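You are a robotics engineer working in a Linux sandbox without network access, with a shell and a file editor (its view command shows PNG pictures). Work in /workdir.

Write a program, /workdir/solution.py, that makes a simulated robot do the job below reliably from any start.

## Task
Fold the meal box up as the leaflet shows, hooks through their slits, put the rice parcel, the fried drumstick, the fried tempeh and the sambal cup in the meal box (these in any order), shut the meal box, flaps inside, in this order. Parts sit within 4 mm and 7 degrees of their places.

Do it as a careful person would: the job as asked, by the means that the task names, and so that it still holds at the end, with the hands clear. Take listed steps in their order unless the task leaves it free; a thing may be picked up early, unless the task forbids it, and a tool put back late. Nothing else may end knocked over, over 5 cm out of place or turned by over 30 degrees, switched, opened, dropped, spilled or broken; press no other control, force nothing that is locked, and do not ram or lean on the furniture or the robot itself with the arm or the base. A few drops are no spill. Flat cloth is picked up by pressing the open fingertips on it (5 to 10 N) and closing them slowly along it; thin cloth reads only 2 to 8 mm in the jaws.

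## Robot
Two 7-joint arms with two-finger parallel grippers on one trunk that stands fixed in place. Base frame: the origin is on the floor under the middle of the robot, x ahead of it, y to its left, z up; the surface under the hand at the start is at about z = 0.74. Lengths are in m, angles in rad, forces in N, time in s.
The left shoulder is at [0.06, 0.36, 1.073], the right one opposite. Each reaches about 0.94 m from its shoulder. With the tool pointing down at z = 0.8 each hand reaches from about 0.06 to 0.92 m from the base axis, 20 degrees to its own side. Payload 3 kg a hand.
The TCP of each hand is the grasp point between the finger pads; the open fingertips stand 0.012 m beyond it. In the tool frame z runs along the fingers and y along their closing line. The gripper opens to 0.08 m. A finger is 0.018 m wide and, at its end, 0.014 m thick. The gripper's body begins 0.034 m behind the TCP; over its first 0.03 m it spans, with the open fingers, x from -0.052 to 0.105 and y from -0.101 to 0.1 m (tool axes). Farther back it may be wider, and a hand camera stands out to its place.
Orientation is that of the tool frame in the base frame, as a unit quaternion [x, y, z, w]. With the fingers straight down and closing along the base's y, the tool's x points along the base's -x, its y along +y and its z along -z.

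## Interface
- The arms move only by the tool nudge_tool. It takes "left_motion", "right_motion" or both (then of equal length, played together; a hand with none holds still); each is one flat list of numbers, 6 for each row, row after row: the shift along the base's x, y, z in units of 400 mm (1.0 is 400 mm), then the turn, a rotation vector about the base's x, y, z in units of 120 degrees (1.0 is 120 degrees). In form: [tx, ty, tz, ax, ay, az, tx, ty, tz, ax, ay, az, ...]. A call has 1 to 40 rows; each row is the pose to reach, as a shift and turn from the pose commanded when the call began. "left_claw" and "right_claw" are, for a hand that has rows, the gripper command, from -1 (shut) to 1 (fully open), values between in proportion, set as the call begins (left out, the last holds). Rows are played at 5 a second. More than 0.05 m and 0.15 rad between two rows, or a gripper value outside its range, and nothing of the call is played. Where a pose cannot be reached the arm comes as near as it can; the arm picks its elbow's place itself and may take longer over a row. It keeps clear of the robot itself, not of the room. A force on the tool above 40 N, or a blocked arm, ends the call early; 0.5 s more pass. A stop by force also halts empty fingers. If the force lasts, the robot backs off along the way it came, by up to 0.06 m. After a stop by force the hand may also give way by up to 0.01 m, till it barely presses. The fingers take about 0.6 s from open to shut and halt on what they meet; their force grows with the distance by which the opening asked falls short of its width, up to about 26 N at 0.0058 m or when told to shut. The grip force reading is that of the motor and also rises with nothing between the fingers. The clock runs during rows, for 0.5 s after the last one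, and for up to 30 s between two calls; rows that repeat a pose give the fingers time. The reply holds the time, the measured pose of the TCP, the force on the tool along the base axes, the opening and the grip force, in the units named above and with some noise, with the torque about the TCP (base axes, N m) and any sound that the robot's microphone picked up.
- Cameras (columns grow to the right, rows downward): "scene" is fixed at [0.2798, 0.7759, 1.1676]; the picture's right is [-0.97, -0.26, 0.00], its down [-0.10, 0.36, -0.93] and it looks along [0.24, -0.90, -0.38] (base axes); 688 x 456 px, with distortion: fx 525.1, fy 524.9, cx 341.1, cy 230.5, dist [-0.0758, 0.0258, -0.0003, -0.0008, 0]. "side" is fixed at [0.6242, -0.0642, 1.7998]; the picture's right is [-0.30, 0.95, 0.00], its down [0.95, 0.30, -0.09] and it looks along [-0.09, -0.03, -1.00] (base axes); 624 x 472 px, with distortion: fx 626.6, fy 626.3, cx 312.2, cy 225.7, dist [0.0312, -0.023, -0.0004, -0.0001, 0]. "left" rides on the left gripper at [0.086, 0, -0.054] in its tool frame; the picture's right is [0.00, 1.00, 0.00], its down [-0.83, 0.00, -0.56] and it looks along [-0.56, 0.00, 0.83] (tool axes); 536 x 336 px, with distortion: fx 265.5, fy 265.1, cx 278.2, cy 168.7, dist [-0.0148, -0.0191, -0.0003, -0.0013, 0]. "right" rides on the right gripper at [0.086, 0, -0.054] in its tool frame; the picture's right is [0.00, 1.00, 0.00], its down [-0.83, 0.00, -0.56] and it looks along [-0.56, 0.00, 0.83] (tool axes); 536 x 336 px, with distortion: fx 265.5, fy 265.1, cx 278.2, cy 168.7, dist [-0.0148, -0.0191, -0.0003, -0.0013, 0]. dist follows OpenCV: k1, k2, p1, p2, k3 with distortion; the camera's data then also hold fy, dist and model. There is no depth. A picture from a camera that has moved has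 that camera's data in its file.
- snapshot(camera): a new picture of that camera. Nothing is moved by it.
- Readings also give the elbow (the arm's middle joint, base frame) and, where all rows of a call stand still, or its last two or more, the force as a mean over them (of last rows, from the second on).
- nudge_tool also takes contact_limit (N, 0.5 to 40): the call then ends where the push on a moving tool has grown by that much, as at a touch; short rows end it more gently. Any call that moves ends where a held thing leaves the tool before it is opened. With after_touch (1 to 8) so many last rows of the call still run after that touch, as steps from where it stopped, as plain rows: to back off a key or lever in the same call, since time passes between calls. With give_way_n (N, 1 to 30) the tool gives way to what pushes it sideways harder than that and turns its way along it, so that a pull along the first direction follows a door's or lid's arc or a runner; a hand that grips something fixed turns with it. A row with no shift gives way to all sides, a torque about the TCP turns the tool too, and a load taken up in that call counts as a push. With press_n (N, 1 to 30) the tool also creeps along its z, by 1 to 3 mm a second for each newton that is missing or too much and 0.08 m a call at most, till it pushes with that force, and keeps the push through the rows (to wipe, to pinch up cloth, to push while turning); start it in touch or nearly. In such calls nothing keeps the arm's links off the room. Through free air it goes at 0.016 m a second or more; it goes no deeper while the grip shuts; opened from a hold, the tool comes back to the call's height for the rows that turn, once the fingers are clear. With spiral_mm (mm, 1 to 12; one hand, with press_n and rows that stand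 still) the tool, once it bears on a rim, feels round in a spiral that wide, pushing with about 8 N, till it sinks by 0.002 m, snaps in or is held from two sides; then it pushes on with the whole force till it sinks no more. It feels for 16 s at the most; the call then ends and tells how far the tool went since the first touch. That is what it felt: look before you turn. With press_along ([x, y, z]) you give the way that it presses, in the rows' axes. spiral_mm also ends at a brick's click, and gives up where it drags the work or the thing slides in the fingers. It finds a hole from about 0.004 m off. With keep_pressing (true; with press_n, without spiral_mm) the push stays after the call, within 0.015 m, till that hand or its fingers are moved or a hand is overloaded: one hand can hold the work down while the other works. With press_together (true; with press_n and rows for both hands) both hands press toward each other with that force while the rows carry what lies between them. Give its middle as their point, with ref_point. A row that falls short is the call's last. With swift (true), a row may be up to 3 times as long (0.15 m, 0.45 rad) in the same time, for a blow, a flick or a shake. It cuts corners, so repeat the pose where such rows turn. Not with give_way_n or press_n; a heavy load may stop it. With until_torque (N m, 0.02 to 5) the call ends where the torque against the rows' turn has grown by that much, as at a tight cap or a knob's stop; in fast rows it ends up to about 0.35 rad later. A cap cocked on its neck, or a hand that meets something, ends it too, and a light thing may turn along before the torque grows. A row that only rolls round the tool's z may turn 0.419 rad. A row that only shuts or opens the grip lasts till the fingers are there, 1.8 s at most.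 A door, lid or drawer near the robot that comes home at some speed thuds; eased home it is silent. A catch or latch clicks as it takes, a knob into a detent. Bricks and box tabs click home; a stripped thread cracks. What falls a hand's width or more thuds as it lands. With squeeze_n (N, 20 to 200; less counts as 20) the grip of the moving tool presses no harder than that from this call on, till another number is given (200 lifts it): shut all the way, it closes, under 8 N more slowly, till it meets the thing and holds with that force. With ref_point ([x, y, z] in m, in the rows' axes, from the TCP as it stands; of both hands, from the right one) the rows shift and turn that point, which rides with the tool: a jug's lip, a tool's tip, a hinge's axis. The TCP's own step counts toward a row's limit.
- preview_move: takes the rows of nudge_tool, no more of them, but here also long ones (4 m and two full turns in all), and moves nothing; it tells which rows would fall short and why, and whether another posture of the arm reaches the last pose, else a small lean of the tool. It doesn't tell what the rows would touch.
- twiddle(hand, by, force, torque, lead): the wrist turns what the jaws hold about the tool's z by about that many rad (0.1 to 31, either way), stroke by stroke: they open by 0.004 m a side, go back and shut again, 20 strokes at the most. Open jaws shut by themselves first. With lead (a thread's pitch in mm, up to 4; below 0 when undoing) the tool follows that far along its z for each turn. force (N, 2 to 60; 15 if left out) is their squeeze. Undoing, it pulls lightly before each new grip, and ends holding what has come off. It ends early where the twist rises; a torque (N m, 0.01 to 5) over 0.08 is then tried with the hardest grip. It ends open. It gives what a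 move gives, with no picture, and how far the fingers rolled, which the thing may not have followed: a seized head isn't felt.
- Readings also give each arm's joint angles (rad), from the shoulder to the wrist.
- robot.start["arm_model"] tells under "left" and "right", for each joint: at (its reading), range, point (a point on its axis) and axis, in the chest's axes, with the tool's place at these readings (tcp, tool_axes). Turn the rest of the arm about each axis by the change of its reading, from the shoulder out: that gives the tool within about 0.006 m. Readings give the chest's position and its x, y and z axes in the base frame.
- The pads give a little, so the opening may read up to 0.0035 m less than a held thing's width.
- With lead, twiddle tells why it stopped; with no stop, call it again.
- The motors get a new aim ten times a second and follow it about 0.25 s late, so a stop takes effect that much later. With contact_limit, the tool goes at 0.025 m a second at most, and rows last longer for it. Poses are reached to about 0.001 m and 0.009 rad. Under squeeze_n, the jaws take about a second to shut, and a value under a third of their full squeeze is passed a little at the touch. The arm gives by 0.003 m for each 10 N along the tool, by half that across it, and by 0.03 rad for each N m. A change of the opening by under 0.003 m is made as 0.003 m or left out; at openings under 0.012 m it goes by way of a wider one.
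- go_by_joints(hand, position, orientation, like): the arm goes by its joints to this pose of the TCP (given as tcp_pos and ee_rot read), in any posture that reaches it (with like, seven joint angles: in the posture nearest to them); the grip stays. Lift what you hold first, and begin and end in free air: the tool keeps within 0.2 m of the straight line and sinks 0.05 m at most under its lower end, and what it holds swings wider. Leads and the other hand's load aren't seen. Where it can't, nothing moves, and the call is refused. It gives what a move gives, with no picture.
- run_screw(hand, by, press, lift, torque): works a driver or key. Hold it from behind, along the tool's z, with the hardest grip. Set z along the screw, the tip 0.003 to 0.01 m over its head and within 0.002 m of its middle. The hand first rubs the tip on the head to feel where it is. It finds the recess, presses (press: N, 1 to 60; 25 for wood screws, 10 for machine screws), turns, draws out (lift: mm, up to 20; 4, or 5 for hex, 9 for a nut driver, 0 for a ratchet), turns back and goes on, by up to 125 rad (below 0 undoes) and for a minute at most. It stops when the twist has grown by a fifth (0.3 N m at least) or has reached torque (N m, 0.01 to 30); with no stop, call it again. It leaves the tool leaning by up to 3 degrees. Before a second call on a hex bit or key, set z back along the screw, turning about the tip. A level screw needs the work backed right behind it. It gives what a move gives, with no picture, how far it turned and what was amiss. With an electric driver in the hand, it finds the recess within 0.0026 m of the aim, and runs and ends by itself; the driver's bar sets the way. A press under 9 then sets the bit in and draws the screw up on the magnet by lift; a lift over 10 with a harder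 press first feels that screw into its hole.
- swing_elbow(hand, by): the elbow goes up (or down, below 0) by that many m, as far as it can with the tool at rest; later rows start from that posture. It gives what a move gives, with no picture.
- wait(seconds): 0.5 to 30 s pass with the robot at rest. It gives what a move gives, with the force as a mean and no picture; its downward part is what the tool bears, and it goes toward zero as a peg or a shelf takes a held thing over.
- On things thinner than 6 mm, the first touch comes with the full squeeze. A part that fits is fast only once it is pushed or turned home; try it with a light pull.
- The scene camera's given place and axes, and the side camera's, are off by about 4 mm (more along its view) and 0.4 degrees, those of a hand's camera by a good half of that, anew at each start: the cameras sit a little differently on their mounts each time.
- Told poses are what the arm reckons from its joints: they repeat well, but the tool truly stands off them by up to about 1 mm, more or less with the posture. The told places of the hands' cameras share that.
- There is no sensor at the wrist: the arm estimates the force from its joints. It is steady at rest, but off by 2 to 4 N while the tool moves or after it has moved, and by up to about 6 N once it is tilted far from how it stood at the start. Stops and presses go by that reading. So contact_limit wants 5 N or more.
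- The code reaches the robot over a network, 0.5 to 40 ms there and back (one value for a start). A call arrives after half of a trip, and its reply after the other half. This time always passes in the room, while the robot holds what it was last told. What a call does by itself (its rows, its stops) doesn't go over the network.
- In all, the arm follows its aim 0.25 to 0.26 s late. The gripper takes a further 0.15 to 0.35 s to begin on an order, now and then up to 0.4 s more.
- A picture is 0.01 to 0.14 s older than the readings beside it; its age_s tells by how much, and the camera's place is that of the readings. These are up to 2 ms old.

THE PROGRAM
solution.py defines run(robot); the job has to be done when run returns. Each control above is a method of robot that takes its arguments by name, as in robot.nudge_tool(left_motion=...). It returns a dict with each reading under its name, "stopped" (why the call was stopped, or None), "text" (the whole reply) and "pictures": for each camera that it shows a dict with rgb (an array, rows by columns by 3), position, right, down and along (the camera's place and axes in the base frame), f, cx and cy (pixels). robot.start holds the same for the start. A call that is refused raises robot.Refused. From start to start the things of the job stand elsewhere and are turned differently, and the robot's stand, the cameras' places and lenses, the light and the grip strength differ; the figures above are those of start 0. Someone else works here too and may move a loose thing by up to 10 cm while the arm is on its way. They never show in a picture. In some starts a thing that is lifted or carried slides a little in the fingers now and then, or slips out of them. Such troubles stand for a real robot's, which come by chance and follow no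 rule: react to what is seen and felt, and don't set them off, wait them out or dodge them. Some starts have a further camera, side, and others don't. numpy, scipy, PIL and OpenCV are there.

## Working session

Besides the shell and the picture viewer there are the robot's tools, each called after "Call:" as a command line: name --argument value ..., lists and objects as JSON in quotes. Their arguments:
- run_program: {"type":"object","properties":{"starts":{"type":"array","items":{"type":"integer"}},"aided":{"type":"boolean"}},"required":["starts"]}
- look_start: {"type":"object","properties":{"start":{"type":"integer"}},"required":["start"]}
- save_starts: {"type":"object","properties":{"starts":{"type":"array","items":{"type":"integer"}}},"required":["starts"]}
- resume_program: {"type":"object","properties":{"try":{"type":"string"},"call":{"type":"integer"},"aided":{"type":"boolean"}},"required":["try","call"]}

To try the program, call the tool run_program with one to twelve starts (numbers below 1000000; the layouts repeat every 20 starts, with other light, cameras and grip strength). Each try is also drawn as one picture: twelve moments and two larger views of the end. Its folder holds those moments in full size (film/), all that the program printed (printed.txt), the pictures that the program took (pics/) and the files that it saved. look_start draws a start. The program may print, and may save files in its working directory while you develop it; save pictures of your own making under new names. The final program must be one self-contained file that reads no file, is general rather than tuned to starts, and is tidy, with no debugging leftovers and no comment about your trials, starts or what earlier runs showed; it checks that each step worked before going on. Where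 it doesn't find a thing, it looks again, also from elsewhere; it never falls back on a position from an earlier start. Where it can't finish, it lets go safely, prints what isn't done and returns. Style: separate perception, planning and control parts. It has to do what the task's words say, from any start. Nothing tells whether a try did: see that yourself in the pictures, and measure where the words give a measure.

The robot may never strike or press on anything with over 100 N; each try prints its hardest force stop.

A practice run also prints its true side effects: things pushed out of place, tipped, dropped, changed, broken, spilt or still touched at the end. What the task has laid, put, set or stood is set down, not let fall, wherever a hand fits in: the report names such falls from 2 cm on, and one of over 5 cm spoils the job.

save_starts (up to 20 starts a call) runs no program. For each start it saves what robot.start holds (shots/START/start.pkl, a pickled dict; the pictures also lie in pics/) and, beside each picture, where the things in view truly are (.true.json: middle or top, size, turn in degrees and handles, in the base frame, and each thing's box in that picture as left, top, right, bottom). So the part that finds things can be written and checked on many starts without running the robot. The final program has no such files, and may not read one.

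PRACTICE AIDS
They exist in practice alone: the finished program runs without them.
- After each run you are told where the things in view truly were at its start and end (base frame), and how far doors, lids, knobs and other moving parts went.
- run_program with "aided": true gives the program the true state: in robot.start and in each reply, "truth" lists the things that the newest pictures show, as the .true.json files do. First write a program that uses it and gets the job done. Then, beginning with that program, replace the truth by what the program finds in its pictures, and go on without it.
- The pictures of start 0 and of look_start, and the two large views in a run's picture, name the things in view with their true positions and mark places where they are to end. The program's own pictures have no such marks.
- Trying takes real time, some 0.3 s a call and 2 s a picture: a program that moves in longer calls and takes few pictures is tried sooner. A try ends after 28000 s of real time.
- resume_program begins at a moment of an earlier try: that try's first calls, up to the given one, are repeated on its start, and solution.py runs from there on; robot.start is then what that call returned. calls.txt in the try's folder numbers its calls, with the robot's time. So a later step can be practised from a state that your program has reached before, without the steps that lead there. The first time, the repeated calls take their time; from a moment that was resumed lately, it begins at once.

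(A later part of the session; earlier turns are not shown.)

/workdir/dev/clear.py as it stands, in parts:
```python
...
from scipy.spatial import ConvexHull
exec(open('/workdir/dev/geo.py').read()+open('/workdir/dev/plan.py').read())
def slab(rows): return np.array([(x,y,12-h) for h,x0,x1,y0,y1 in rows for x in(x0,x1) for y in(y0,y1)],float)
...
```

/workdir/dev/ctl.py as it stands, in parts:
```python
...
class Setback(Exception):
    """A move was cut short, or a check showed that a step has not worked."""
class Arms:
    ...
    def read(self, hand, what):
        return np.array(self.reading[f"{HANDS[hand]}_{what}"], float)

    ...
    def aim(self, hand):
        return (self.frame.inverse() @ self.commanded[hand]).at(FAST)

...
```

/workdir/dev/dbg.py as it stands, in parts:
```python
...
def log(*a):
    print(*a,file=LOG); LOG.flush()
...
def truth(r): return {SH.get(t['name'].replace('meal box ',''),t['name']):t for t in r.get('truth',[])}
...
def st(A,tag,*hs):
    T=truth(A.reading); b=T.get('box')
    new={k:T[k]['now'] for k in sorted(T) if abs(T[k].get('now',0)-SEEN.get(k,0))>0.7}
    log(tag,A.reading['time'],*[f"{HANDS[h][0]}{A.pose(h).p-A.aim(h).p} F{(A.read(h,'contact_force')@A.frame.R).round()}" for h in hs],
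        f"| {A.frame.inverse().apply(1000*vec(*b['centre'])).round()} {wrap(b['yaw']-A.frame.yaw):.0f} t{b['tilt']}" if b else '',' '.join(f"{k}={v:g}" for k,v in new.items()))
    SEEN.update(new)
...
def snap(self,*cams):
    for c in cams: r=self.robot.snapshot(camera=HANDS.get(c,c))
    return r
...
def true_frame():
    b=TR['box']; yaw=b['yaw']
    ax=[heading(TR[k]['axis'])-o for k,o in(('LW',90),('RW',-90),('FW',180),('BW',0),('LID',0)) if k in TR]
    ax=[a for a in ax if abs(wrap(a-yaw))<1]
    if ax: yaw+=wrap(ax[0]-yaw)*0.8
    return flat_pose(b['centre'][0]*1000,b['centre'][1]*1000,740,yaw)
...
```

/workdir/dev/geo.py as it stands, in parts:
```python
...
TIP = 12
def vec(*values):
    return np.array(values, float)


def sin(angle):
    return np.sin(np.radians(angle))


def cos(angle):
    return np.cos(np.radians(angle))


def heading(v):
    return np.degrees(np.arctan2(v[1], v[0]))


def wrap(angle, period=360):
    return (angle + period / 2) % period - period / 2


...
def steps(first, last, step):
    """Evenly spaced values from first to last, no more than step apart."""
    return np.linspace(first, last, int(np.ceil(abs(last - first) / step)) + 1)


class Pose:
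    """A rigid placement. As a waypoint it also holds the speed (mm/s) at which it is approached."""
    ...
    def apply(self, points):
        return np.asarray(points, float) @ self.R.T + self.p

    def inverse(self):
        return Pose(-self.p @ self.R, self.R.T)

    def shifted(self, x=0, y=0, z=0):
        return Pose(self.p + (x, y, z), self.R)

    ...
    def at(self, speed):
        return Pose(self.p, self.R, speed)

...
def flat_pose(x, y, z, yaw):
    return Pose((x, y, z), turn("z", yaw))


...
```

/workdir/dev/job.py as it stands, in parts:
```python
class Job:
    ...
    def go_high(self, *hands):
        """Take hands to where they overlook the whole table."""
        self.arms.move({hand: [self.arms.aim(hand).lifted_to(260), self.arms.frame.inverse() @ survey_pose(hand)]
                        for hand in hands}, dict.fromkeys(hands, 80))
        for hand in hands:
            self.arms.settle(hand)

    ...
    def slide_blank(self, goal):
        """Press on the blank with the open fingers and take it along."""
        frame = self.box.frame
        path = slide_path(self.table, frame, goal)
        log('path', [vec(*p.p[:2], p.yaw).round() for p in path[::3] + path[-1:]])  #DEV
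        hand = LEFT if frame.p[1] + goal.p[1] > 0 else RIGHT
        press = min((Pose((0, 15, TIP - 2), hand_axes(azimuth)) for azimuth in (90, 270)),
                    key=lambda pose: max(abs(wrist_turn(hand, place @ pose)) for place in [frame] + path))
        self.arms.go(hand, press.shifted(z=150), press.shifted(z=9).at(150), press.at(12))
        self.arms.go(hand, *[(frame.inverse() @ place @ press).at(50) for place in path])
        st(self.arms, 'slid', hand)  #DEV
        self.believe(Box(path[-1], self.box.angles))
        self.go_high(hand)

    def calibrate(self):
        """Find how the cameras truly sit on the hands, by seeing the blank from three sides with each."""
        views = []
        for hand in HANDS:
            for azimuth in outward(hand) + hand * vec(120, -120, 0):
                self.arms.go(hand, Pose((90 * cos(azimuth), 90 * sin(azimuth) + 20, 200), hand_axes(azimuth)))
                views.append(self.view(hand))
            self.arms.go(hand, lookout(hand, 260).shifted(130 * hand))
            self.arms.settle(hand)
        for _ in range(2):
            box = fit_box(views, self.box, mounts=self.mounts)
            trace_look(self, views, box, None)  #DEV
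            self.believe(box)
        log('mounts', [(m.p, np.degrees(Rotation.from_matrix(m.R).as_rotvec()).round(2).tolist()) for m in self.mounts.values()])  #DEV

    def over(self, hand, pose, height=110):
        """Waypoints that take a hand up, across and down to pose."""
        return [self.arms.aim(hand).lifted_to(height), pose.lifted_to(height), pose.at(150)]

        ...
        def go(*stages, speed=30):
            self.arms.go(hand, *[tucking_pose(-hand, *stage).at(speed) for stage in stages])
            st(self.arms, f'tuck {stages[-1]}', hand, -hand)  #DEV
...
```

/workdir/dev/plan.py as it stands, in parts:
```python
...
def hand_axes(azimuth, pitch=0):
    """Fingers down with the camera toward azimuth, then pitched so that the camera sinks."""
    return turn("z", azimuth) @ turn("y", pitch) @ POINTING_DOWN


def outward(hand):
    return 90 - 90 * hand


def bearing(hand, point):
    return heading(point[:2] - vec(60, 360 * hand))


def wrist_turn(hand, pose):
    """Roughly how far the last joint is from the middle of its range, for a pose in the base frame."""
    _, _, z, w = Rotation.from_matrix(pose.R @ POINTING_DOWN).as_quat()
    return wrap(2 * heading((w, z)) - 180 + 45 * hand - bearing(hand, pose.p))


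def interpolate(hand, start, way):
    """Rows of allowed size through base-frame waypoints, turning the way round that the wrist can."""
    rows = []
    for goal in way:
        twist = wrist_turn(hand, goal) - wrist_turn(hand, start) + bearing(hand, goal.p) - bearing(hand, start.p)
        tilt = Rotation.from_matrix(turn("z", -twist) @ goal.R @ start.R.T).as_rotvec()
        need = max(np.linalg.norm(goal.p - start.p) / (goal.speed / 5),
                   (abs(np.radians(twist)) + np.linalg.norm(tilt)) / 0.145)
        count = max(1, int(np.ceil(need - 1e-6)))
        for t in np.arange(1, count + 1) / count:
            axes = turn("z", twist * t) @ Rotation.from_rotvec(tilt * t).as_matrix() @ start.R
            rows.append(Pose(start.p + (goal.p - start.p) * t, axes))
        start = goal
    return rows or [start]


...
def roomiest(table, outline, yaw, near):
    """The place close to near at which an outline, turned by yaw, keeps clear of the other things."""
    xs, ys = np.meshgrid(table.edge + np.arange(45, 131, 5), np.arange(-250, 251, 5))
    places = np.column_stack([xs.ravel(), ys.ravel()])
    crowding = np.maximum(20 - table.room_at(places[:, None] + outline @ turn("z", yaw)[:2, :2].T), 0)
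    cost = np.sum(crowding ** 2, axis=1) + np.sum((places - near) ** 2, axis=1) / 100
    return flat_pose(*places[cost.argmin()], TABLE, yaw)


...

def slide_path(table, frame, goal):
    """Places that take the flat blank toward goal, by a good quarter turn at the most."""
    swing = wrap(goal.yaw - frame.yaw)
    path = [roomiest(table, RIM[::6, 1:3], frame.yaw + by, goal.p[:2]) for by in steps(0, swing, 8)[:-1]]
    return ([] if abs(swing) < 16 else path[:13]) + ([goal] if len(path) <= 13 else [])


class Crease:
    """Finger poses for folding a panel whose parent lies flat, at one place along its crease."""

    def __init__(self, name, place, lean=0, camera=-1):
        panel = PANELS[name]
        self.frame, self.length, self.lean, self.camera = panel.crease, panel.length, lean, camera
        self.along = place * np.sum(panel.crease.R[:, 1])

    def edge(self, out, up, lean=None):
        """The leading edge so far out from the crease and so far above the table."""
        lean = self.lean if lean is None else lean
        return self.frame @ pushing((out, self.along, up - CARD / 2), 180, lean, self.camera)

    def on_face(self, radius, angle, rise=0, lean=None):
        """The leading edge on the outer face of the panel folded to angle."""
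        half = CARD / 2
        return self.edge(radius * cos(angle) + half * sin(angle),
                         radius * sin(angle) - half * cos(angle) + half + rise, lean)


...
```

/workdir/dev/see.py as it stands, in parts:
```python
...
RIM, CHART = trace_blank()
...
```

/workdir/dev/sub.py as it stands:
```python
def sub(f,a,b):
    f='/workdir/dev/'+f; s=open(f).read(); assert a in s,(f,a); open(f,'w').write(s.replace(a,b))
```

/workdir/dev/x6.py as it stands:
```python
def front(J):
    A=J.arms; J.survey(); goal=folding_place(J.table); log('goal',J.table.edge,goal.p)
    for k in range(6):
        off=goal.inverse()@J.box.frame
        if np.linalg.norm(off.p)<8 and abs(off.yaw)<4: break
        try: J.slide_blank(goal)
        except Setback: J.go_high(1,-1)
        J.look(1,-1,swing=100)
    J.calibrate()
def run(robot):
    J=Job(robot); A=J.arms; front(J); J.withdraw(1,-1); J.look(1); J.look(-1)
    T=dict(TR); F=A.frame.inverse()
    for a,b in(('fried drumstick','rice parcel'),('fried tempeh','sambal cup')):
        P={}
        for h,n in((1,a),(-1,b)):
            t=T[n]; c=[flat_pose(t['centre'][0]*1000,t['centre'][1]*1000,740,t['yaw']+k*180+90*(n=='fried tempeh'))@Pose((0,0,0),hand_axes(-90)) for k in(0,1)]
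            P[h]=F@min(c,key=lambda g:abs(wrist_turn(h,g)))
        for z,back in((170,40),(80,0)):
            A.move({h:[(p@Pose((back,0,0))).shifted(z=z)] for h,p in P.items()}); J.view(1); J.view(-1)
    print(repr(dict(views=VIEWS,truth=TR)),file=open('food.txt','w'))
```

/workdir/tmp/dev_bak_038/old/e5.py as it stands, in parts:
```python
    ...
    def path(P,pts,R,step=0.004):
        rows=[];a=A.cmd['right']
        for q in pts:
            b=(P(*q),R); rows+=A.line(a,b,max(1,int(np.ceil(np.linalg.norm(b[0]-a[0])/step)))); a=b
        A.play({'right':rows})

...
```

```bash
cd /workdir && python3 - <<'EOF'
exec(open('/workdir/dev/sub.py').read())
sub('plan.py','''        need = max(np.linalg.norm(goal.p - start.p) / (goal.speed / 5),
                   (abs(np.radians(twist)) + np.linalg.norm(tilt)) / 0.145)
''','''        swing = abs(np.radians(twist)) + np.linalg.norm(tilt)
        need = max(max(np.linalg.norm(goal.p - start.p), 50 * swing) / (goal.speed / 5), swing / 0.145)
''')
s=open('/workdir/dev/plan.py').read(); a=s.index('    swing = wrap(goal.yaw - frame.yaw)\n    path = ['); b=s.index('class Crease')
sub('plan.py',s[a:b],'''    swing, path = wrap(goal.yaw - frame.yaw), [frame]
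    if abs(swing) < 16:
        return [goal]
    for by in steps(0, swing, 8)[:-1]:
        path.append(roomiest(table, RIM[::6, 1:3], frame.yaw + by, (0.8 * path[-1].p + 0.2 * goal.p)[:2]))
    return (path + [goal])[1:15]


''')
sub('job.py',"Pose((0, 15, TIP - 2), hand_axes","Pose((0, 15, TIP - 3.5), hand_axes")
sub('job.py',"press.shifted(z=9).at(150)","press.shifted(z=10).at(150)")
sub('job.py',"@ press).at(50)","@ press).at(15)")
EOF
python3 dev/mk.py geo.py see.py plan.py ctl.py job.py dbg.py x6.py && python3 dev/fake.py 10
```

```text
UNDEFINED RESUME in restore
calls 19 pics 20 time 68.8
```

Call:
run_program --starts '[11]' --aided true

```text
start 11: the program ran to its end; ended at 182 s after 72 calls; force stops 0; side effects: none; picture: runs/043_start11/film.png
truly, at the start (base frame, m): meal box middle [0.545, -0.189, 0.741], turned -41.0 degrees; rice parcel middle [0.455, -0.44, 0.76], turned 71.0 degrees; meal box inside top [0.545, -0.189, 0.741], turned -41.0 degrees; fried drumstick middle [0.539, 0.202, 0.759], turned -50.0 degrees; fried tempeh middle [0.473, 0.138, 0.753], turned -64.0 degrees; sambal cup middle [0.547, -0.464, 0.757], turned 75.0 degrees; pink tray middle [0.494, -0.45, 0.746], turned 75.0 degrees; meal box left lid wing middle [0.587, 0.004, 0.741], turned to 0.0 degrees (shut 90.0, open 0.0); meal box back left corner tab middle [0.52, -0.053, 0.741], turned to 0.0 degrees (shut 90.0, open 0.0); meal box back left hook middle [0.494, -0.042, 0.741], turned to 0.0 degrees (shut 90.0, open 0.0); meal box lid middle [0.659, -0.059, 0.741], turned to -0.0 degrees (shut 90.0, open 0.0); meal box front right corner tab middle [0.57, -0.325, 0.741], turned to 0.0 degrees (shut 90.0, open 0.0); meal box tuck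 flap middle [0.706, -0.006, 0.741], turned to 0.0 degrees (shut 90.0, open 0.0); meal box back wall middle [0.603, -0.123, 0.741], turned to -0.0 degrees (shut 90.0, open 0.0); meal box front right hook middle [0.596, -0.335, 0.741], turned to 0.0 degrees (shut 90.0, open 0.0); yellow tray middle [0.526, 0.176, 0.746], turned -58.0 degrees
truly, at the end (base frame, m): meal box middle [0.477, -0.133, 0.741], turned 75.0 degrees; rice parcel middle [0.455, -0.44, 0.76], turned 71.0 degrees; meal box inside top [0.477, -0.133, 0.741], turned 75.0 degrees; fried drumstick middle [0.535, 0.214, 0.759], turned -59.0 degrees; fried tempeh middle [0.461, 0.161, 0.753], turned -73.0 degrees; sambal cup middle [0.547, -0.464, 0.757], turned 75.0 degrees; pink tray middle [0.494, -0.45, 0.746], turned 75.0 degrees; yellow tray middle [0.518, 0.192, 0.746], turned -67.0 degrees; meal box back right hook middle [0.438, 0.017, 0.741], turned to -0.0 degrees (shut 90.0, open 0.0); meal box back right corner tab middle [0.422, -0.006, 0.741], turned to 0.2 degrees (shut 90.0, open 0.0); meal box front left hook middle [0.516, -0.283, 0.741], turned to -0.0 degrees (shut 90.0, open 0.0); meal box right wall middle [0.507, -0.02, 0.741], turned to 0.7 degrees (shut 90.0, open 0.0); meal box right lid wing middle [0.334, 0.004, 0.741], turned to 0.2 degrees (shut 90.0, open 0.0); meal box front left corner tab middle [0.531, -0.26, 0.741], turned to 0.5 degrees (shut 90.0, open 0.0); meal box front right hook middle [0.585, -0.022, 0.741], turned to -0.0 degrees (shut 90.0, open 0.0); meal box left wall middle [0.447, -0.246, 0.741], turned to 1.2 degrees (shut 90.0, open 0.0)
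truly, parts that move: meal box left lid wing turns from 90 (shut) to 0 (open) degrees: 0 at the start, 0 to 0.1 on the way, 0.1 at the end; meal box back left corner tab turns from 90 (shut) to 0 (open) degrees: 0 at the start, 0 to 0.7 on the way, 0.7 at the end; meal box back left hook turns from 90 (shut) to 0 (open) degrees: 0 at the start, 0 to 0 on the way, -0 at the end; meal box lid turns from 90 (shut) to 0 (open) degrees: -0 at the start, -0.2 to -0 on the way, -0.2 at the end; meal box front right corner tab turns from 90 (shut) to 0 (open) degrees: 0 at the start, 0 to 0.1 on the way, 0.1 at the end; meal box tuck flap turns from 90 (shut) to 0 (open) degrees: 0 at the start, 0 to 0 on the way, 0 at the end; meal box back wall turns from 90 (shut) to 0 (open) degrees: -0 at the start, -0 to 0.2 on the way, 0.1 at the end; meal box front right hook turns from 90 (shut) to 0 (open) degrees: 0 at the start, 0 to 0 on the way, -0 at the end
```

```bash
cd /workdir && dev/L 1 | cut -c1-150 | grep -v ^path
```

```text
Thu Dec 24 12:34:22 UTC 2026
== /workdir/runs/043_start11
LOOK2 3.8 lr [ 546.9 -193. ] -41.6 a0.68 err[ 4.1 -1.8] -0.3 
edge [(320, 0.6), (340, 1.0), (342, 1.0)]
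goal 342 [ 472. -130.  740.]
slid 34.7 r[1.7 1.2 5.2] F[ 0. -0. 13.] | [-71. -20.   1.] 42 t0 LW=1.2
settled [-0.84, -1.16, 0.63, 2.53, 0.58, 1.67, -0.49] -> [-0.391, -0.948, 0.391, 2.564, 0.318, 1.492, -0.182] 41.4 r[-0.7  0.  -0.1] F[ 1.  1. -2.] l[
LOOK4 41.4 lr [ 479.8 -162.8] 0.5 a0.88 err[ 0.8 -1.8] 0.0 
slid 60.7 r[ 0.8 -0.4  5.1] F[-1. -5. 11.] | [-1. 10.  1.] 34 t0 RW=0.8
settled [-1.0, -1.28, 0.68, 2.51, 0.67, 1.77, -0.61] -> [-0.405, -0.951, 0.401, 2.564, 0.325, 1.494, -0.19] 68.9 r[-0.2 -0.2  0.1] F[1. 0. 1.] l[-0.5 
LOOK6 68.9 lr [ 480.7 -153.9] 34.5 a0.88 err[ 0.9 -1.7] 0.5 
slid 81.6 r[ 1.  -1.   5.3] F[-4. -2. 13.] | [3. 6. 1.] 14 t0 
settled [-0.87, -1.18, 0.65, 2.52, 0.6, 1.69, -0.52] -> [-0.393, -0.951, 0.394, 2.566, 0.321, 1.487, -0.18] 89.2 r[ 0.4 -0.2  0. ] F[ 1.  1. -3.] l[-0
LOOK8 89.2 lr [ 481.5 -146.4] 49.2 a0.84 err[ 2.1 -1.4] 0.6 
slid 101.0 r[ 0.5 -1.   5.1] F[-2. -2. 12.] | [-0. 10.  1.] 11 t0 
settled [-0.78, -1.12, 0.61, 2.53, 0.54, 1.64, -0.44] -> [-0.389, -0.949, 0.389, 2.567, 0.319, 1.489, -0.18] 108.5 r[-0.4  0.4 -0.5] F[1. 0. 0.] l[-0.
LOOK10 108.5 lr [ 474.5 -141.6] 60.1 a0.88 err[-1.1 -1.2] -0.0 
slid 117.9 r[-0.5 -1.5  5.1] F[-3.  0. 13.] | [5. 0. 1.] 9 t0 
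LOOK12 121.1 lr [ 475.4 -140.7] 68.7 a0.87 err[-4.   0.2] -0.2 
slid 129.9 r[-0.7 -1.5  5.3] F[-3. -3. 13.] | [8. 1. 1.] 6 t0 
LOOK14 133.1 lr [ 476.7 -133.7] 75.6 a0.86 err[-0.7  0.1] 0.6 
settled [-0.53, 0.04, 0.88, 2.24, 0.18, 0.86, -1.59] -> [-0.213, 0.038, 0.564, 2.231, 0.202, 0.874, -1.602] 151.0 l[-0.6  0.1 -0.1] F[ 0. -0.  0.] r[-
settled [-2.46, 0.87, 2.17, 2.76, -0.61, 1.02, -1.07] -> [-0.319, -0.529, 0.066, 2.787, 0.267, 0.902, -1.749] 171.2 r[-0.2  0.   0.3] F[ 1.  0. -0.] l
LOOK20 163.0 lllrrr [ 477.1 -133.4] 74.9 a0.81 err[-0.4 -0.2] -0.0 
LOOK20 163.0 lllrrr [ 477.1 -133.4] 74.9 a0.81 err[-0.4 -0.2] -0.1 
mounts [(array([-0.3, -1.5, -0.6]), [-0.16, 0.16, 0.25]), (array([1.7, 0.1, 0.1]), [0.11, -0.1, 0.11])]
LOOK21 173.4 l [ 476.1 -133.6] 74.6 a0.86 err[-0.8  0.7] -0.4 
LOOK22 173.4 r [ 477.2 -131.9] 75.0 a0.79 err[1.1 0.1] 0.0 
```

```bash
cd /workdir && cat > dev/x7.py <<'EOF'
def run(robot):
    J=Job(robot); A=J.arms; J.go_high(1,-1)
    def tf():
        TR.update(truth(J.snap('scene'))); A.frame=true_frame(); return A.frame
    n=0
    for kind,px,depth,v in [('r',112,3.5,20),('r',112,3.5,30),('r',112,7,20),('r',112,7,30),('r',112,7,40),('r',112,2,30),('r',100,5,25),('r',100,5,25),('t',0,3.5,20),('t',0,3.5,30),('t',0,7,20),('t',0,7,30),('t',112,5,25),('t',112,5,25)]:
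        F=tf(); s=-1 if n%2==0 else 1; n+=1
        press=Pose((px,0,TIP-depth),hand_axes(0))
        path=[flat_pose(0,0,0,s*a) for a in steps(0,45,8)[1:]] if kind=='r' else [flat_pose(-s*80,-s*50,0,0)]
        A.go(1,*J.over(1,press.shifted(z=depth+6),40),press.at(12),gap=80)
        try: A.go(1,*[(p@press).at(v) for p in path])
        except Setback: pass
        st(A,f'{kind} {px} {depth} {v} {s}',1); A.go(1,A.aim(1).shifted(z=40))
EOF
python3 dev/mk.py geo.py see.py plan.py ctl.py job.py dbg.py x7.py && python3 dev/fake.py 0
```

```text
UNDEFINED RESUME in restore
calls 43 pics 14 time 114.8
```

Call:
run_program --starts '[0]' --aided true

```text
start 0: the program ran to its end; ended at 100 s after 58 calls; force stops 5, the hardest at 40 N; side effects: none; picture: runs/044_start0/film.png
truly, at the start (base frame, m): meal box middle [0.578, -0.067, 0.741], turned 86.0 degrees; rice parcel middle [0.559, -0.395, 0.76], turned 132.0 degrees; meal box inside top [0.578, -0.067, 0.741], turned 86.0 degrees; fried drumstick middle [0.51, 0.307, 0.759], turned 94.0 degrees; fried tempeh middle [0.601, 0.321, 0.753], turned 80.0 degrees; sambal cup middle [0.626, -0.327, 0.757], turned 136.0 degrees; yellow tray middle [0.536, 0.32, 0.746], turned 86.0 degrees; meal box back left hook middle [0.493, -0.196, 0.741], turned to 0.0 degrees (shut 90.0, open 0.0); meal box back right hook middle [0.511, 0.073, 0.741], turned to 0.0 degrees (shut 90.0, open 0.0); meal box back left corner tab middle [0.486, -0.169, 0.741], turned to 0.0 degrees (shut 90.0, open 0.0); meal box left lid wing middle [0.399, -0.15, 0.741], turned to 0.0 degrees (shut 90.0, open 0.0); meal box back right corner tab middle [0.5, 0.048, 0.741], turned to 0.0 degrees (shut 90.0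, open 0.0); meal box left wall middle [0.57, -0.184, 0.741], turned to 0.0 degrees (shut 90.0, open 0.0); meal box right wall middle [0.586, 0.05, 0.741], turned to 0.0 degrees (shut 90.0, open 0.0); meal box right lid wing middle [0.412, 0.04, 0.741], turned to 0.0 degrees (shut 90.0, open 0.0); pink tray middle [0.587, -0.366, 0.746], turned 136.0 degrees
truly, at the end (base frame, m): meal box middle [0.515, -0.107, 0.741], turned 160.0 degrees; rice parcel middle [0.582, -0.416, 0.76], turned 117.0 degrees; meal box inside top [0.515, -0.107, 0.742], turned 160.0 degrees; fried drumstick middle [0.51, 0.307, 0.759], turned 94.0 degrees; fried tempeh middle [0.601, 0.321, 0.753], turned 80.0 degrees; sambal cup middle [0.662, -0.366, 0.757], turned 122.0 degrees; meal box right wall middle [0.405, -0.068, 0.741], turned to 0.0 degrees (shut 90.0, open 0.0); meal box back right hook middle [0.362, -0.134, 0.741], turned to 0.7 degrees (shut 90.0, open 0.0); meal box front right hook middle [0.413, 0.01, 0.741], turned to 0.3 degrees (shut 90.0, open 0.0); meal box back right corner tab middle [0.384, -0.151, 0.741], turned to 0.2 degrees (shut 90.0, open 0.0); meal box front right corner tab middle [0.441, 0.01, 0.741], turned to 0.2 degrees (shut 90.0, open 0.0); meal box back wall middle [0.486, -0.189, 0.741], turned to -0.0 degrees (shut 90.0, open 0.0); meal box front wall middle [0.544, -0.025, 0.741], turned to 0.6 degrees (shut 90.0, open 0.0); meal box right lid wing middle [0.367, -0.238, 0.741], turned to 0.1 degrees (shut 90.0, open 0.0); meal box lid middle [0.457, -0.27, 0.741], turned to 0.0 degrees (shut 90.0, open 0.0); meal box left wall middle [0.626, -0.146, 0.741], turned to 0.8 degrees (shut 90.0, open 0.0)
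truly, parts that move: meal box back left hook turns from 90 (shut) to 0 (open) degrees: 0 at the start, 0 to 0 on the way, -0 at the end; meal box back right hook turns from 90 (shut) to 0 (open) degrees: 0 at the start, 0 to 0.7 on the way, 0.7 at the end; meal box back left corner tab turns from 90 (shut) to 0 (open) degrees: 0 at the start, 0 to 0.3 on the way, 0.3 at the end; meal box left lid wing turns from 90 (shut) to 0 (open) degrees: 0 at the start, 0 to 0 on the way, 0 at the end; meal box back right corner tab turns from 90 (shut) to 0 (open) degrees: 0 at the start, 0 to 0.2 on the way, 0.2 at the end; meal box left wall turns from 90 (shut) to 0 (open) degrees: 0 at the start, 0 to 0.9 on the way, 0.8 at the end; meal box right wall turns from 90 (shut) to 0 (open) degrees: 0 at the start, 0 to 1 on the way, 0 at the end; meal box right lid wing turns from 90 (shut) to 0 (open) degrees: 0 at the start, 0 to 0.1 on the way, 0.1 at the end
```

```bash
cd /workdir && dev/L 1 | cut -c1-110 | grep -v ^path
```

```text
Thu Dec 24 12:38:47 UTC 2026
== /workdir/runs/044_start0
   !! stopped in row 19 (left hand): the force on the tool passed its limit at 40 N (the readings are from aft
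r 112 3.5 20 -1 12.2 l[0. 0. 0.] F[-1.  1.  1.] | [2. 1. 1.] -26 t0 
r 112 3.5 30 1 19.7 l[ 1.7 -1.8  5.8] F[ 5. -3. 11.] | [ 3. -5.  1.] 39 t0 
   !! stopped in row 8 (left hand): the force on the tool passed its limit at 40 N (the readings are from afte
r 112 7 20 -1 25.0 l[0. 0. 0.] F[ 1. -0.  0.] | [-3.  0.  1.] -12 t0 
r 112 7 30 1 32.2 l[ 0.3 -4.4  9.1] F[ 5. -6. 17.] | [ 3. -7.  1.] 43 t0 
   !! stopped in row 3 (left hand): the force on the tool passed its limit at 40 N (the readings are from afte
r 112 7 40 -1 36.4 l[0. 0. 0.] F[ 1. -2.  2.] | [-2.  1.  1.] -2 t0 
r 112 2 30 1 43.1 l[ 0.2 -0.   4.3] F[ 5. -3. 11.] | [-9. 12.  1.] 29 t0 
r 100 5 25 -1 50.3 l[-1.4  3.2  7.1] F[ 4.  3. 13.] | [-0.  3.  1.] -40 t0 
r 100 5 25 1 57.4 l[-0.6 -2.6  7.1] F[ 4. -5. 15.] | [ 1. -3.  1.] 42 t0 
t 0 3.5 20 -1 65.9 l[-3.4 -0.4  5.6] F[-5. -4. 10.] | [57. 38.  1.] 2 t0 
t 0 3.5 30 1 72.3 l[-0.   1.7  5.7] F[ 4.  3. 12.] | [-67. -32.   1.] -3 t0 
t 0 7 20 -1 80.8 l[-4.6 -1.2  9.1] F[-5. -4. 14.] | [71. 47.  1.] 1 t0 LW=0.9
   !! stopped in row 16 (left hand): the force on the tool passed its limit at 40 N (the readings are from aft
t 0 7 30 1 87.9 l[0. 0. 0.] F[ 1. -1.  2.] | [-74. -41.   1.] -1 t0 RW=1
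t 112 5 25 -1 95.5 l[-3.8  0.4  7.1] F[-5. -6. 16.] | [70. 43.  1.] 2 t0 RW=-0
   !! stopped in row 4 (left hand): the force on the tool passed its limit at 40 N (the readings are from afte
t 112 5 25 1 99.6 l[0. 0. 0.] F[-0. -0. -0.] | [-8. -4.  1.] -1 t0 
```

```bash
cd /workdir && python3 - <<'EOF'
exec(open('/workdir/dev/sub.py').read())
s=open('/workdir/dev/plan.py').read(); a=s.index('def slide_path'); b=s.index('class Crease')
sub('plan.py',s[a:b],'''def plan_slide(table, frame, goal):
    """A hand, where it is to press on a side wall, and the places through which it can so take the flat blank."""
    swing, path = wrap(goal.yaw - frame.yaw), [frame]
    if abs(swing) > 16:
        for by in steps(0, swing, 8)[:-1]:
            path.append(roomiest(table, RIM[::6, 1:3], frame.yaw + by, (0.8 * path[-1].p + 0.2 * goal.p)[:2]))
    path = (path + [goal])[:15]

    def merit(choice):
        hand, press = choice
        strains = []
        for pose in (place @ press for place in path):
            x, camera_x = pose.p[0], pose.apply((107, 0, 0))[0]
            if strain(hand, pose) > 1 or x < table.edge + 60 or camera_x > max(table.edge + 350, x + 50):
                break
            strains.append(strain(hand, pose))
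        return len(strains) - max(strains, default=0)

    best = max(((hand, Pose((102 * side, 0, TIP - 7), hand_axes(azimuth)))
                for hand in HANDS for side in HANDS for azimuth in (0, 180)), key=merit)
    return *best, path[:int(np.ceil(merit(best)))]


''')
sub('plan.py','np.arange(45, 131, 5)','np.arange(70, 131, 5)')
sub('plan.py','''def bearing(hand, point):
    return heading(point[:2] - vec(60, 360 * hand))
''','''def from_shoulder(hand, point):
    return point[:2] - vec(60, 360 * hand)


def bearing(hand, point):
    return heading(from_shoulder(hand, point))
''')
sub('plan.py','''def interpolate(''','''def strain(hand, pose):
    """How near a pose in the base frame takes the arm to its limits, which lie at 1."""
    reach = np.linalg.norm(from_shoulder(hand, pose.p))
    return max(abs(wrist_turn(hand, pose)) / 155, reach / 790, -hand * pose.p[1] / 250)


def interpolate(''')
s=open('/workdir/dev/job.py').read(); a=s.index('        frame = self.box.frame\n        path = slide_path'); b=s.index("        st(self.arms, 'slid'")
sub('job.py',s[a:b],'''        hand, press, path = plan_slide(self.table, self.box.frame, goal)
        log('path', hand, press.p[0], round(press.yaw), [vec(*p.p[:2], p.yaw).round().tolist() for p in path[1::4] + path[-1:]])  #DEV
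        if len(path) < 2:
            raise Setback("the blank is out of reach")
        self.arms.go(hand, press.shifted(z=150), press.shifted(z=14).at(150), press.at(12))
        self.arms.go(hand, *[(path[0].inverse() @ place @ press).at(11) for place in path])
''')
sub('x6.py','range(6)','range(10)')
sub('job.py','''            for azimuth in outward(hand) + hand * vec(120, -120, 0):
                self.arms.go(hand, Pose((90 * cos(azimuth), 90 * sin(azimuth) + 20, 200), hand_axes(azimuth)))
''','''            for azimuth in outward(hand) + hand * vec(110, -110, 0):
                self.arms.go(hand, Pose((80 * cos(azimuth), 80 * sin(azimuth), 200), hand_axes(azimuth)))
''')
EOF
python3 dev/mk.py geo.py see.py plan.py ctl.py job.py dbg.py x6.py && python3 dev/fake.py 10 && grep path tmp/log.txt && python3 dev/fake.py 13 && grep path tmp/log.txt
```

```text
UNDEFINED RESUME in restore
calls 20 pics 20 time 75.7
path -1 -102.0 180 [[570.0, -220.0, 54.0], [565.0, -130.0, 83.0], [555.0, -70.0, 90.0]]
calls 24 pics 22 time 95.9
path -1 102.0 180 [[462.0, -150.0, -51.0], [487.0, -190.0, -19.0], [497.0, -190.0, 12.0], [507.0, -145.0, 43.0], [507.0, -140.0, 51.0]]
path -1 102.0 180 [[507.0, -135.0, 51.0], [507.0, -120.0, 82.0], [517.0, -110.0, 90.0]]
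```

Call:
run_program --starts '[2,4,9,12]' --aided true

```text
start 2: the program ran to its end; ended at 109 s after 47 calls; force stops 0; side effects: none; picture: runs/045_start2/film.png
truly, at the start (base frame, m): meal box middle [0.573, -0.093, 0.741], turned -97.0 degrees; rice parcel middle [0.581, -0.472, 0.76], turned 44.0 degrees; meal box inside top [0.573, -0.093, 0.741], turned -97.0 degrees; fried drumstick middle [0.711, 0.249, 0.759], turned 64.0 degrees; fried tempeh middle [0.797, 0.216, 0.753], turned 50.0 degrees; sambal cup middle [0.652, -0.536, 0.757], turned 48.0 degrees; meal box back right hook middle [0.632, -0.237, 0.741], turned to 0.0 degrees (shut 90.0, open 0.0); meal box right wall middle [0.558, -0.21, 0.741], turned to 0.0 degrees (shut 90.0, open 0.0); meal box back right corner tab middle [0.644, -0.212, 0.741], turned to 0.0 degrees (shut 90.0, open 0.0); pink tray middle [0.611, -0.499, 0.746], turned 48.0 degrees; meal box front right hook middle [0.481, -0.218, 0.741], turned to 0.0 degrees (shut 90.0, open 0.0); meal box left wall middle [0.588, 0.023, 0.741], turned to 0.0 degrees (shut 90.0, open 0.0); meal box front left hook middle [0.515, 0.051, 0.741], turned to 0.0 degrees (shut 90.0, open 0.0); meal box back left hook middle [0.666, 0.031, 0.741], turned to 0.0 degrees (shut 90.0, open 0.0); meal box front left corner tab middle [0.503, 0.026, 0.741], turned to 0.0 degrees (shut 90.0, open 0.0); meal box front right corner tab middle [0.475, -0.19, 0.741], turned to 0.0 degrees (shut 90.0, open 0.0)
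truly, at the end (base frame, m): meal box middle [0.558, -0.003, 0.741], turned 91.0 degrees; rice parcel middle [0.581, -0.472, 0.76], turned 44.0 degrees; meal box inside top [0.558, -0.003, 0.742], turned 91.0 degrees; fried drumstick middle [0.711, 0.249, 0.759], turned 64.0 degrees; fried tempeh middle [0.797, 0.216, 0.753], turned 50.0 degrees; sambal cup middle [0.652, -0.536, 0.757], turned 48.0 degrees; pink tray middle [0.611, -0.499, 0.746], turned 48.0 degrees; yellow tray middle [0.74, 0.248, 0.746], turned 56.0 degrees; meal box front right hook middle [0.631, 0.134, 0.741], turned to -0.0 degrees (shut 90.0, open 0.0); meal box front right corner tab middle [0.641, 0.108, 0.741], turned to 0.0 degrees (shut 90.0, open 0.0); meal box right wall middle [0.555, 0.115, 0.741], turned to 0.0 degrees (shut 90.0, open 0.0); meal box front wall middle [0.645, 0.0, 0.741], turned to 0.1 degrees (shut 90.0, open 0.0); meal box back right hook middle [0.479, 0.13, 0.741], turned to -0.0 degrees (shut 90.0, open 0.0); meal box back right corner tab middle [0.47, 0.104, 0.741], turned to 0.0 degrees (shut 90.0, open 0.0); meal box front left corner tab middle [0.647, -0.109, 0.741], turned to 0.1 degrees (shut 90.0, open 0.0); meal box front left hook middle [0.638, -0.136, 0.741], turned to -0.0 degrees (shut 90.0, open 0.0)
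truly, parts that move: meal box back right hook turns from 90 (shut) to 0 (open) degrees: 0 at the start, 0 to 0 on the way, -0 at the end; meal box right wall turns from 90 (shut) to 0 (open) degrees: 0 at the start, 0 to 0 on the way, 0 at the end; meal box back right corner tab turns from 90 (shut) to 0 (open) degrees: 0 at the start, 0 to 0 on the way, 0 at the end; meal box front right hook turns from 90 (shut) to 0 (open) degrees: 0 at the start, 0 to 0 on the way, -0 at the end; meal box left wall turns from 90 (shut) to 0 (open) degrees: 0 at the start, 0 to 0 on the way, 0 at the end; meal box front left hook turns from 90 (shut) to 0 (open) degrees: 0 at the start, 0 to 0 on the way, -0 at the end; meal box back left hook turns from 90 (shut) to 0 (open) degrees: 0 at the start, 0 to 0 on the way, -0 at the end; meal box front left corner tab turns from 90 (shut) to 0 (open) degrees: 0 at the start, 0 to 0.1 on the way, 0.1 at the end

start 4: the program ran to its end; ended at 109 s after 47 calls; force stops 0; side effects: none; picture: runs/045_start4/film.png
truly, at the start (base frame, m): meal box middle [0.52, 0.014, 0.741], turned -58.0 degrees; rice parcel middle [0.53, -0.273, 0.76], turned -97.0 degrees; meal box inside top [0.52, 0.014, 0.741], turned -58.0 degrees; fried drumstick middle [0.525, 0.302, 0.759], turned -111.0 degrees; fried tempeh middle [0.437, 0.327, 0.753], turned -125.0 degrees; sambal cup middle [0.435, -0.268, 0.757], turned -93.0 degrees; yellow tray middle [0.496, 0.3, 0.746], turned -119.0 degrees; meal box left lid wing middle [0.615, 0.187, 0.741], turned to 0.0 degrees (shut 90.0, open 0.0); meal box back left hook middle [0.512, 0.169, 0.741], turned to 0.0 degrees (shut 90.0, open 0.0); meal box back left corner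 tab middle [0.534, 0.152, 0.741], turned to 0.0 degrees (shut 90.0, open 0.0); meal box front right corner tab middle [0.506, -0.124, 0.741], turned to 0.0 degrees (shut 90.0, open 0.0); meal box front right hook middle [0.528, -0.141, 0.741], turned to 0.0 degrees (shut 90.0, open 0.0); pink tray middle [0.49, -0.271, 0.746], turned -93.0 degrees; meal box tuck flap middle [0.726, 0.145, 0.741], turned to 0.0 degrees (shut 90.0, open 0.0); meal box lid middle [0.666, 0.107, 0.741], turned to -0.0 degrees (shut 90.0, open 0.0); meal box right wall middle [0.583, -0.085, 0.741], turned to 0.0 degrees (shut 90.0, open 0.0)
truly, at the end (base frame, m): meal box middle [0.474, -0.003, 0.741], turned 90.0 degrees; rice parcel middle [0.53, -0.273, 0.76], turned -97.0 degrees; meal box inside top [0.474, -0.003, 0.742], turned 90.0 degrees; fried drumstick middle [0.525, 0.302, 0.759], turned -111.0 degrees; fried tempeh middle [0.437, 0.327, 0.753], turned -125.0 degrees; sambal cup middle [0.435, -0.268, 0.757], turned -93.0 degrees; pink tray middle [0.49, -0.271, 0.746], turned -93.0 degrees; yellow tray middle [0.496, 0.3, 0.746], turned -119.0 degrees; meal box back left hook middle [0.396, -0.138, 0.741], turned to -0.0 degrees (shut 90.0, open 0.0); meal box left wall middle [0.473, -0.12, 0.741], turned to 0.0 degrees (shut 90.0, open 0.0); meal box back left corner tab middle [0.387, -0.111, 0.741], turned to 0.0 degrees (shut 90.0, open 0.0); meal box front left hook middle [0.549, -0.139, 0.741], turned to -0.0 degrees (shut 90.0, open 0.0); meal box back right hook middle [0.398, 0.133, 0.741], turned to -0.0 degrees (shut 90.0, open 0.0); meal box front left corner tab middle [0.558, -0.113, 0.741], turned to 0.0 degrees (shut 90.0, open 0.0); meal box right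 wall middle [0.474, 0.114, 0.741], turned to -0.0 degrees (shut 90.0, open 0.0); meal box left lid wing middle [0.3, -0.098, 0.741], turned to -0.0 degrees (shut 90.0, open 0.0)
truly, parts that move: meal box left lid wing turns from 90 (shut) to 0 (open) degrees: 0 at the start, 0 to 0 on the way, -0 at the end; meal box back left hook turns from 90 (shut) to 0 (open) degrees: 0 at the start, 0 to 0 on the way, -0 at the end; meal box back left corner tab turns from 90 (shut) to 0 (open) degrees: 0 at the start, 0 to 0 on the way, 0 at the end; meal box front right corner tab turns from 90 (shut) to 0 (open) degrees: 0 at the start, 0 to 0.1 on the way, 0.1 at the end; meal box front right hook turns from 90 (shut) to 0 (open) degrees: 0 at the start, 0 to 0 on the way, -0 at the end; meal box tuck flap turns from 90 (shut) to 0 (open) degrees: 0 at the start, 0 to 0 on the way, -0 at the end; meal box lid turns from 90 (shut) to 0 (open) degrees: -0 at the start, -0.1 to -0 on the way, -0.1 at the end; meal box right wall turns from 90 (shut) to 0 (open) degrees: 0 at the start, 0 to 0 on the way, -0 at the end

start 9: the program ran to its end; ended at 79 s after 42 calls; force stops 0; side effects: none; picture: runs/045_start9/film.png
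truly, at the start (base frame, m): meal box middle [0.482, -0.117, 0.741], turned 46.0 degrees; rice parcel middle [0.585, -0.518, 0.76], turned -169.0 degrees; meal box inside top [0.482, -0.117, 0.741], turned 46.0 degrees; fried drumstick middle [0.442, 0.351, 0.759], turned 15.0 degrees; fried tempeh middle [0.473, 0.265, 0.753], turned 1.0 degrees; sambal cup middle [0.56, -0.427, 0.757], turned -165.0 degrees; meal box front left corner tab middle [0.467, -0.254, 0.741], turned to 0.0 degrees (shut 90.0, open 0.0); pink tray middle [0.575, -0.48, 0.746], turned -165.0 degrees; meal box front wall middle [0.544, -0.177, 0.741], turned to -0.0 degrees (shut 90.0, open 0.0); meal box back right hook middle [0.522, 0.033, 0.741], turned to 0.0 degrees (shut 90.0, open 0.0); meal box back right corner tab middle [0.497, 0.021, 0.741], turned to 0.0 degrees (shut 90.0, open 0.0); meal box right wall middle [0.564, -0.033, 0.741], turned to 0.0 degrees (shut 90.0, open 0.0); leaflet middle [0.763, -0.118, 0.873], turned -86.0 degrees; meal box left wall middle [0.4, -0.201, 0.741], turned to 0.0 degrees (shut 90.0, open 0.0); meal box front right hook middle [0.631, -0.074, 0.741], turned to 0.0 degrees (shut 90.0, open 0.0); meal box right lid wing middle [0.425, 0.072, 0.741], turned to 0.0 degrees (shut 90.0, open 0.0)
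truly, at the end (base frame, m): meal box middle [0.473, 0.0, 0.741], turned 90.0 degrees; rice parcel middle [0.585, -0.518, 0.76], turned -169.0 degrees; meal box inside top [0.473, 0.0, 0.742], turned 90.0 degrees; fried drumstick middle [0.442, 0.351, 0.759], turned 15.0 degrees; fried tempeh middle [0.473, 0.265, 0.753], turned 1.0 degrees; sambal cup middle [0.56, -0.427, 0.757], turned -165.0 degrees; pink tray middle [0.575, -0.48, 0.746], turned -165.0 degrees; yellow tray middle [0.46, 0.329, 0.746], turned 7.0 degrees; meal box right wall middle [0.473, 0.117, 0.741], turned to 0.1 degrees (shut 90.0, open 0.0); meal box back right hook middle [0.397, 0.135, 0.741], turned to -0.0 degrees (shut 90.0, open 0.0); meal box front right hook middle [0.549, 0.135, 0.741], turned to -0.0 degrees (shut 90.0, open 0.0); meal box back right corner tab middle [0.387, 0.109, 0.741], turned to 0.1 degrees (shut 90.0, open 0.0); meal box front right corner tab middle [0.558, 0.109, 0.741], turned to 0.1 degrees (shut 90.0, open 0.0); meal box right lid wing middle [0.3, 0.095, 0.741], turned to 0.0 degrees (shut 90.0, open 0.0); meal box back wall middle [0.386, 0.0, 0.741], turned to 0.1 degrees (shut 90.0, open 0.0); meal box front wall middle [0.56, 0.0, 0.741], turned to 0.1 degrees (shut 90.0, open 0.0)
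truly, parts that move: meal box front left corner tab turns from 90 (shut) to 0 (open) degrees: 0 at the start, 0 to 0 on the way, 0 at the end; meal box front wall turns from 90 (shut) to 0 (open) degrees: -0 at the start, -0 to 0.1 on the way, 0.1 at the end; meal box back right hook turns from 90 (shut) to 0 (open) degrees: 0 at the start, 0 to 0 on the way, -0 at the end; meal box back right corner tab turns from 90 (shut) to 0 (open) degrees: 0 at the start, 0 to 0.1 on the way, 0.1 at the end; meal box right wall turns from 90 (shut) to 0 (open) degrees: 0 at the start, 0 to 0.1 on the way, 0.1 at the end; meal box left wall turns from 90 (shut) to 0 (open) degrees: 0 at the start, 0 to 0 on the way, 0 at the end; meal box front right hook turns from 90 (shut) to 0 (open) degrees: 0 at the start, 0 to 0 on the way, -0 at the end; meal box right lid wing turns from 90 (shut) to 0 (open) degrees: 0 at the start, 0 to 0 on the way, 0 at the end

start 12: the program ran to its end; ended at 84 s after 46 calls; force stops 0; side effects: none; picture: runs/045_start12/film.png
truly, at the start (base frame, m): meal box middle [0.687, 0.057, 0.741], turned 103.0 degrees; rice parcel middle [0.524, -0.214, 0.76], turned 4.0 degrees; meal box inside top [0.687, 0.057, 0.741], turned 103.0 degrees; fried drumstick middle [0.688, 0.405, 0.759], turned -34.0 degrees; fried tempeh middle [0.643, 0.325, 0.753], turned -48.0 degrees; sambal cup middle [0.537, -0.308, 0.757], turned 8.0 degrees; meal box left lid wing middle [0.539, -0.074, 0.741], turned to 0.0 degrees (shut 90.0, open 0.0); meal box back left hook middle [0.642, -0.092, 0.741], turned to 0.0 degrees (shut 90.0, open 0.0); meal box back left corner tab middle [0.627, -0.068, 0.741], turned to 0.0 degrees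 (shut 90.0, open 0.0); pink tray middle [0.53, -0.254, 0.746], turned 8.0 degrees; meal box lid middle [0.518, 0.019, 0.741], turned to -0.0 degrees (shut 90.0, open 0.0); meal box left wall middle [0.712, -0.057, 0.741], turned to 0.0 degrees (shut 90.0, open 0.0); meal box tuck flap middle [0.449, 0.003, 0.741], turned to 0.0 degrees (shut 90.0, open 0.0); meal box back wall middle [0.602, 0.038, 0.741], turned to -0.0 degrees (shut 90.0, open 0.0); yellow tray middle [0.683, 0.377, 0.746], turned -42.0 degrees; meal box back right hook middle [0.583, 0.172, 0.741], turned to 0.0 degrees (shut 90.0, open 0.0)
truly, at the end (base frame, m): meal box middle [0.553, 0.057, 0.741], turned 90.0 degrees; rice parcel middle [0.524, -0.214, 0.76], turned 4.0 degrees; meal box inside top [0.553, 0.057, 0.742], turned 90.0 degrees; fried drumstick middle [0.688, 0.405, 0.759], turned -34.0 degrees; fried tempeh middle [0.643, 0.325, 0.753], turned -48.0 degrees; sambal cup middle [0.537, -0.308, 0.757], turned 8.0 degrees; pink tray middle [0.53, -0.254, 0.746], turned 8.0 degrees; yellow tray middle [0.683, 0.377, 0.746], turned -42.0 degrees; meal box front right hook middle [0.63, 0.192, 0.741], turned to -0.0 degrees (shut 90.0, open 0.0); meal box front right corner tab middle [0.639, 0.166, 0.741], turned to 0.1 degrees (shut 90.0, open 0.0); meal box right wall middle [0.553, 0.175, 0.741], turned to 0.0 degrees (shut 90.0, open 0.0); meal box back right hook middle [0.477, 0.193, 0.741], turned to -0.0 degrees (shut 90.0, open 0.0); meal box back right corner tab middle [0.468, 0.167, 0.741], turned to 0.2 degrees (shut 90.0, open 0.0); meal box back left hook middle [0.476, -0.077, 0.741], turned to -0.0 degrees (shut 90.0, open 0.0); meal box front left hook middle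 [0.628, -0.078, 0.741], turned to -0.0 degrees (shut 90.0, open 0.0); meal box left wall middle [0.552, -0.06, 0.741], turned to 0.0 degrees (shut 90.0, open 0.0)
truly, parts that move: meal box left lid wing turns from 90 (shut) to 0 (open) degrees: 0 at the start, 0 to 0 on the way, 0 at the end; meal box back left hook turns from 90 (shut) to 0 (open) degrees: 0 at the start, 0 to 0 on the way, -0 at the end; meal box back left corner tab turns from 90 (shut) to 0 (open) degrees: 0 at the start, 0 to 0 on the way, 0 at the end; meal box lid turns from 90 (shut) to 0 (open) degrees: -0 at the start, -0.4 to -0 on the way, -0.4 at the end; meal box left wall turns from 90 (shut) to 0 (open) degrees: 0 at the start, 0 to 0 on the way, 0 at the end; meal box tuck flap turns from 90 (shut) to 0 (open) degrees: 0 at the start, 0 to 0 on the way, 0 at the end; meal box back wall turns from 90 (shut) to 0 (open) degrees: -0 at the start, -0.1 to 0.2 on the way, -0.1 at the end; meal box back right hook turns from 90 (shut) to 0 (open) degrees: 0 at the start, 0 to 0 on the way, -0 at the end
```

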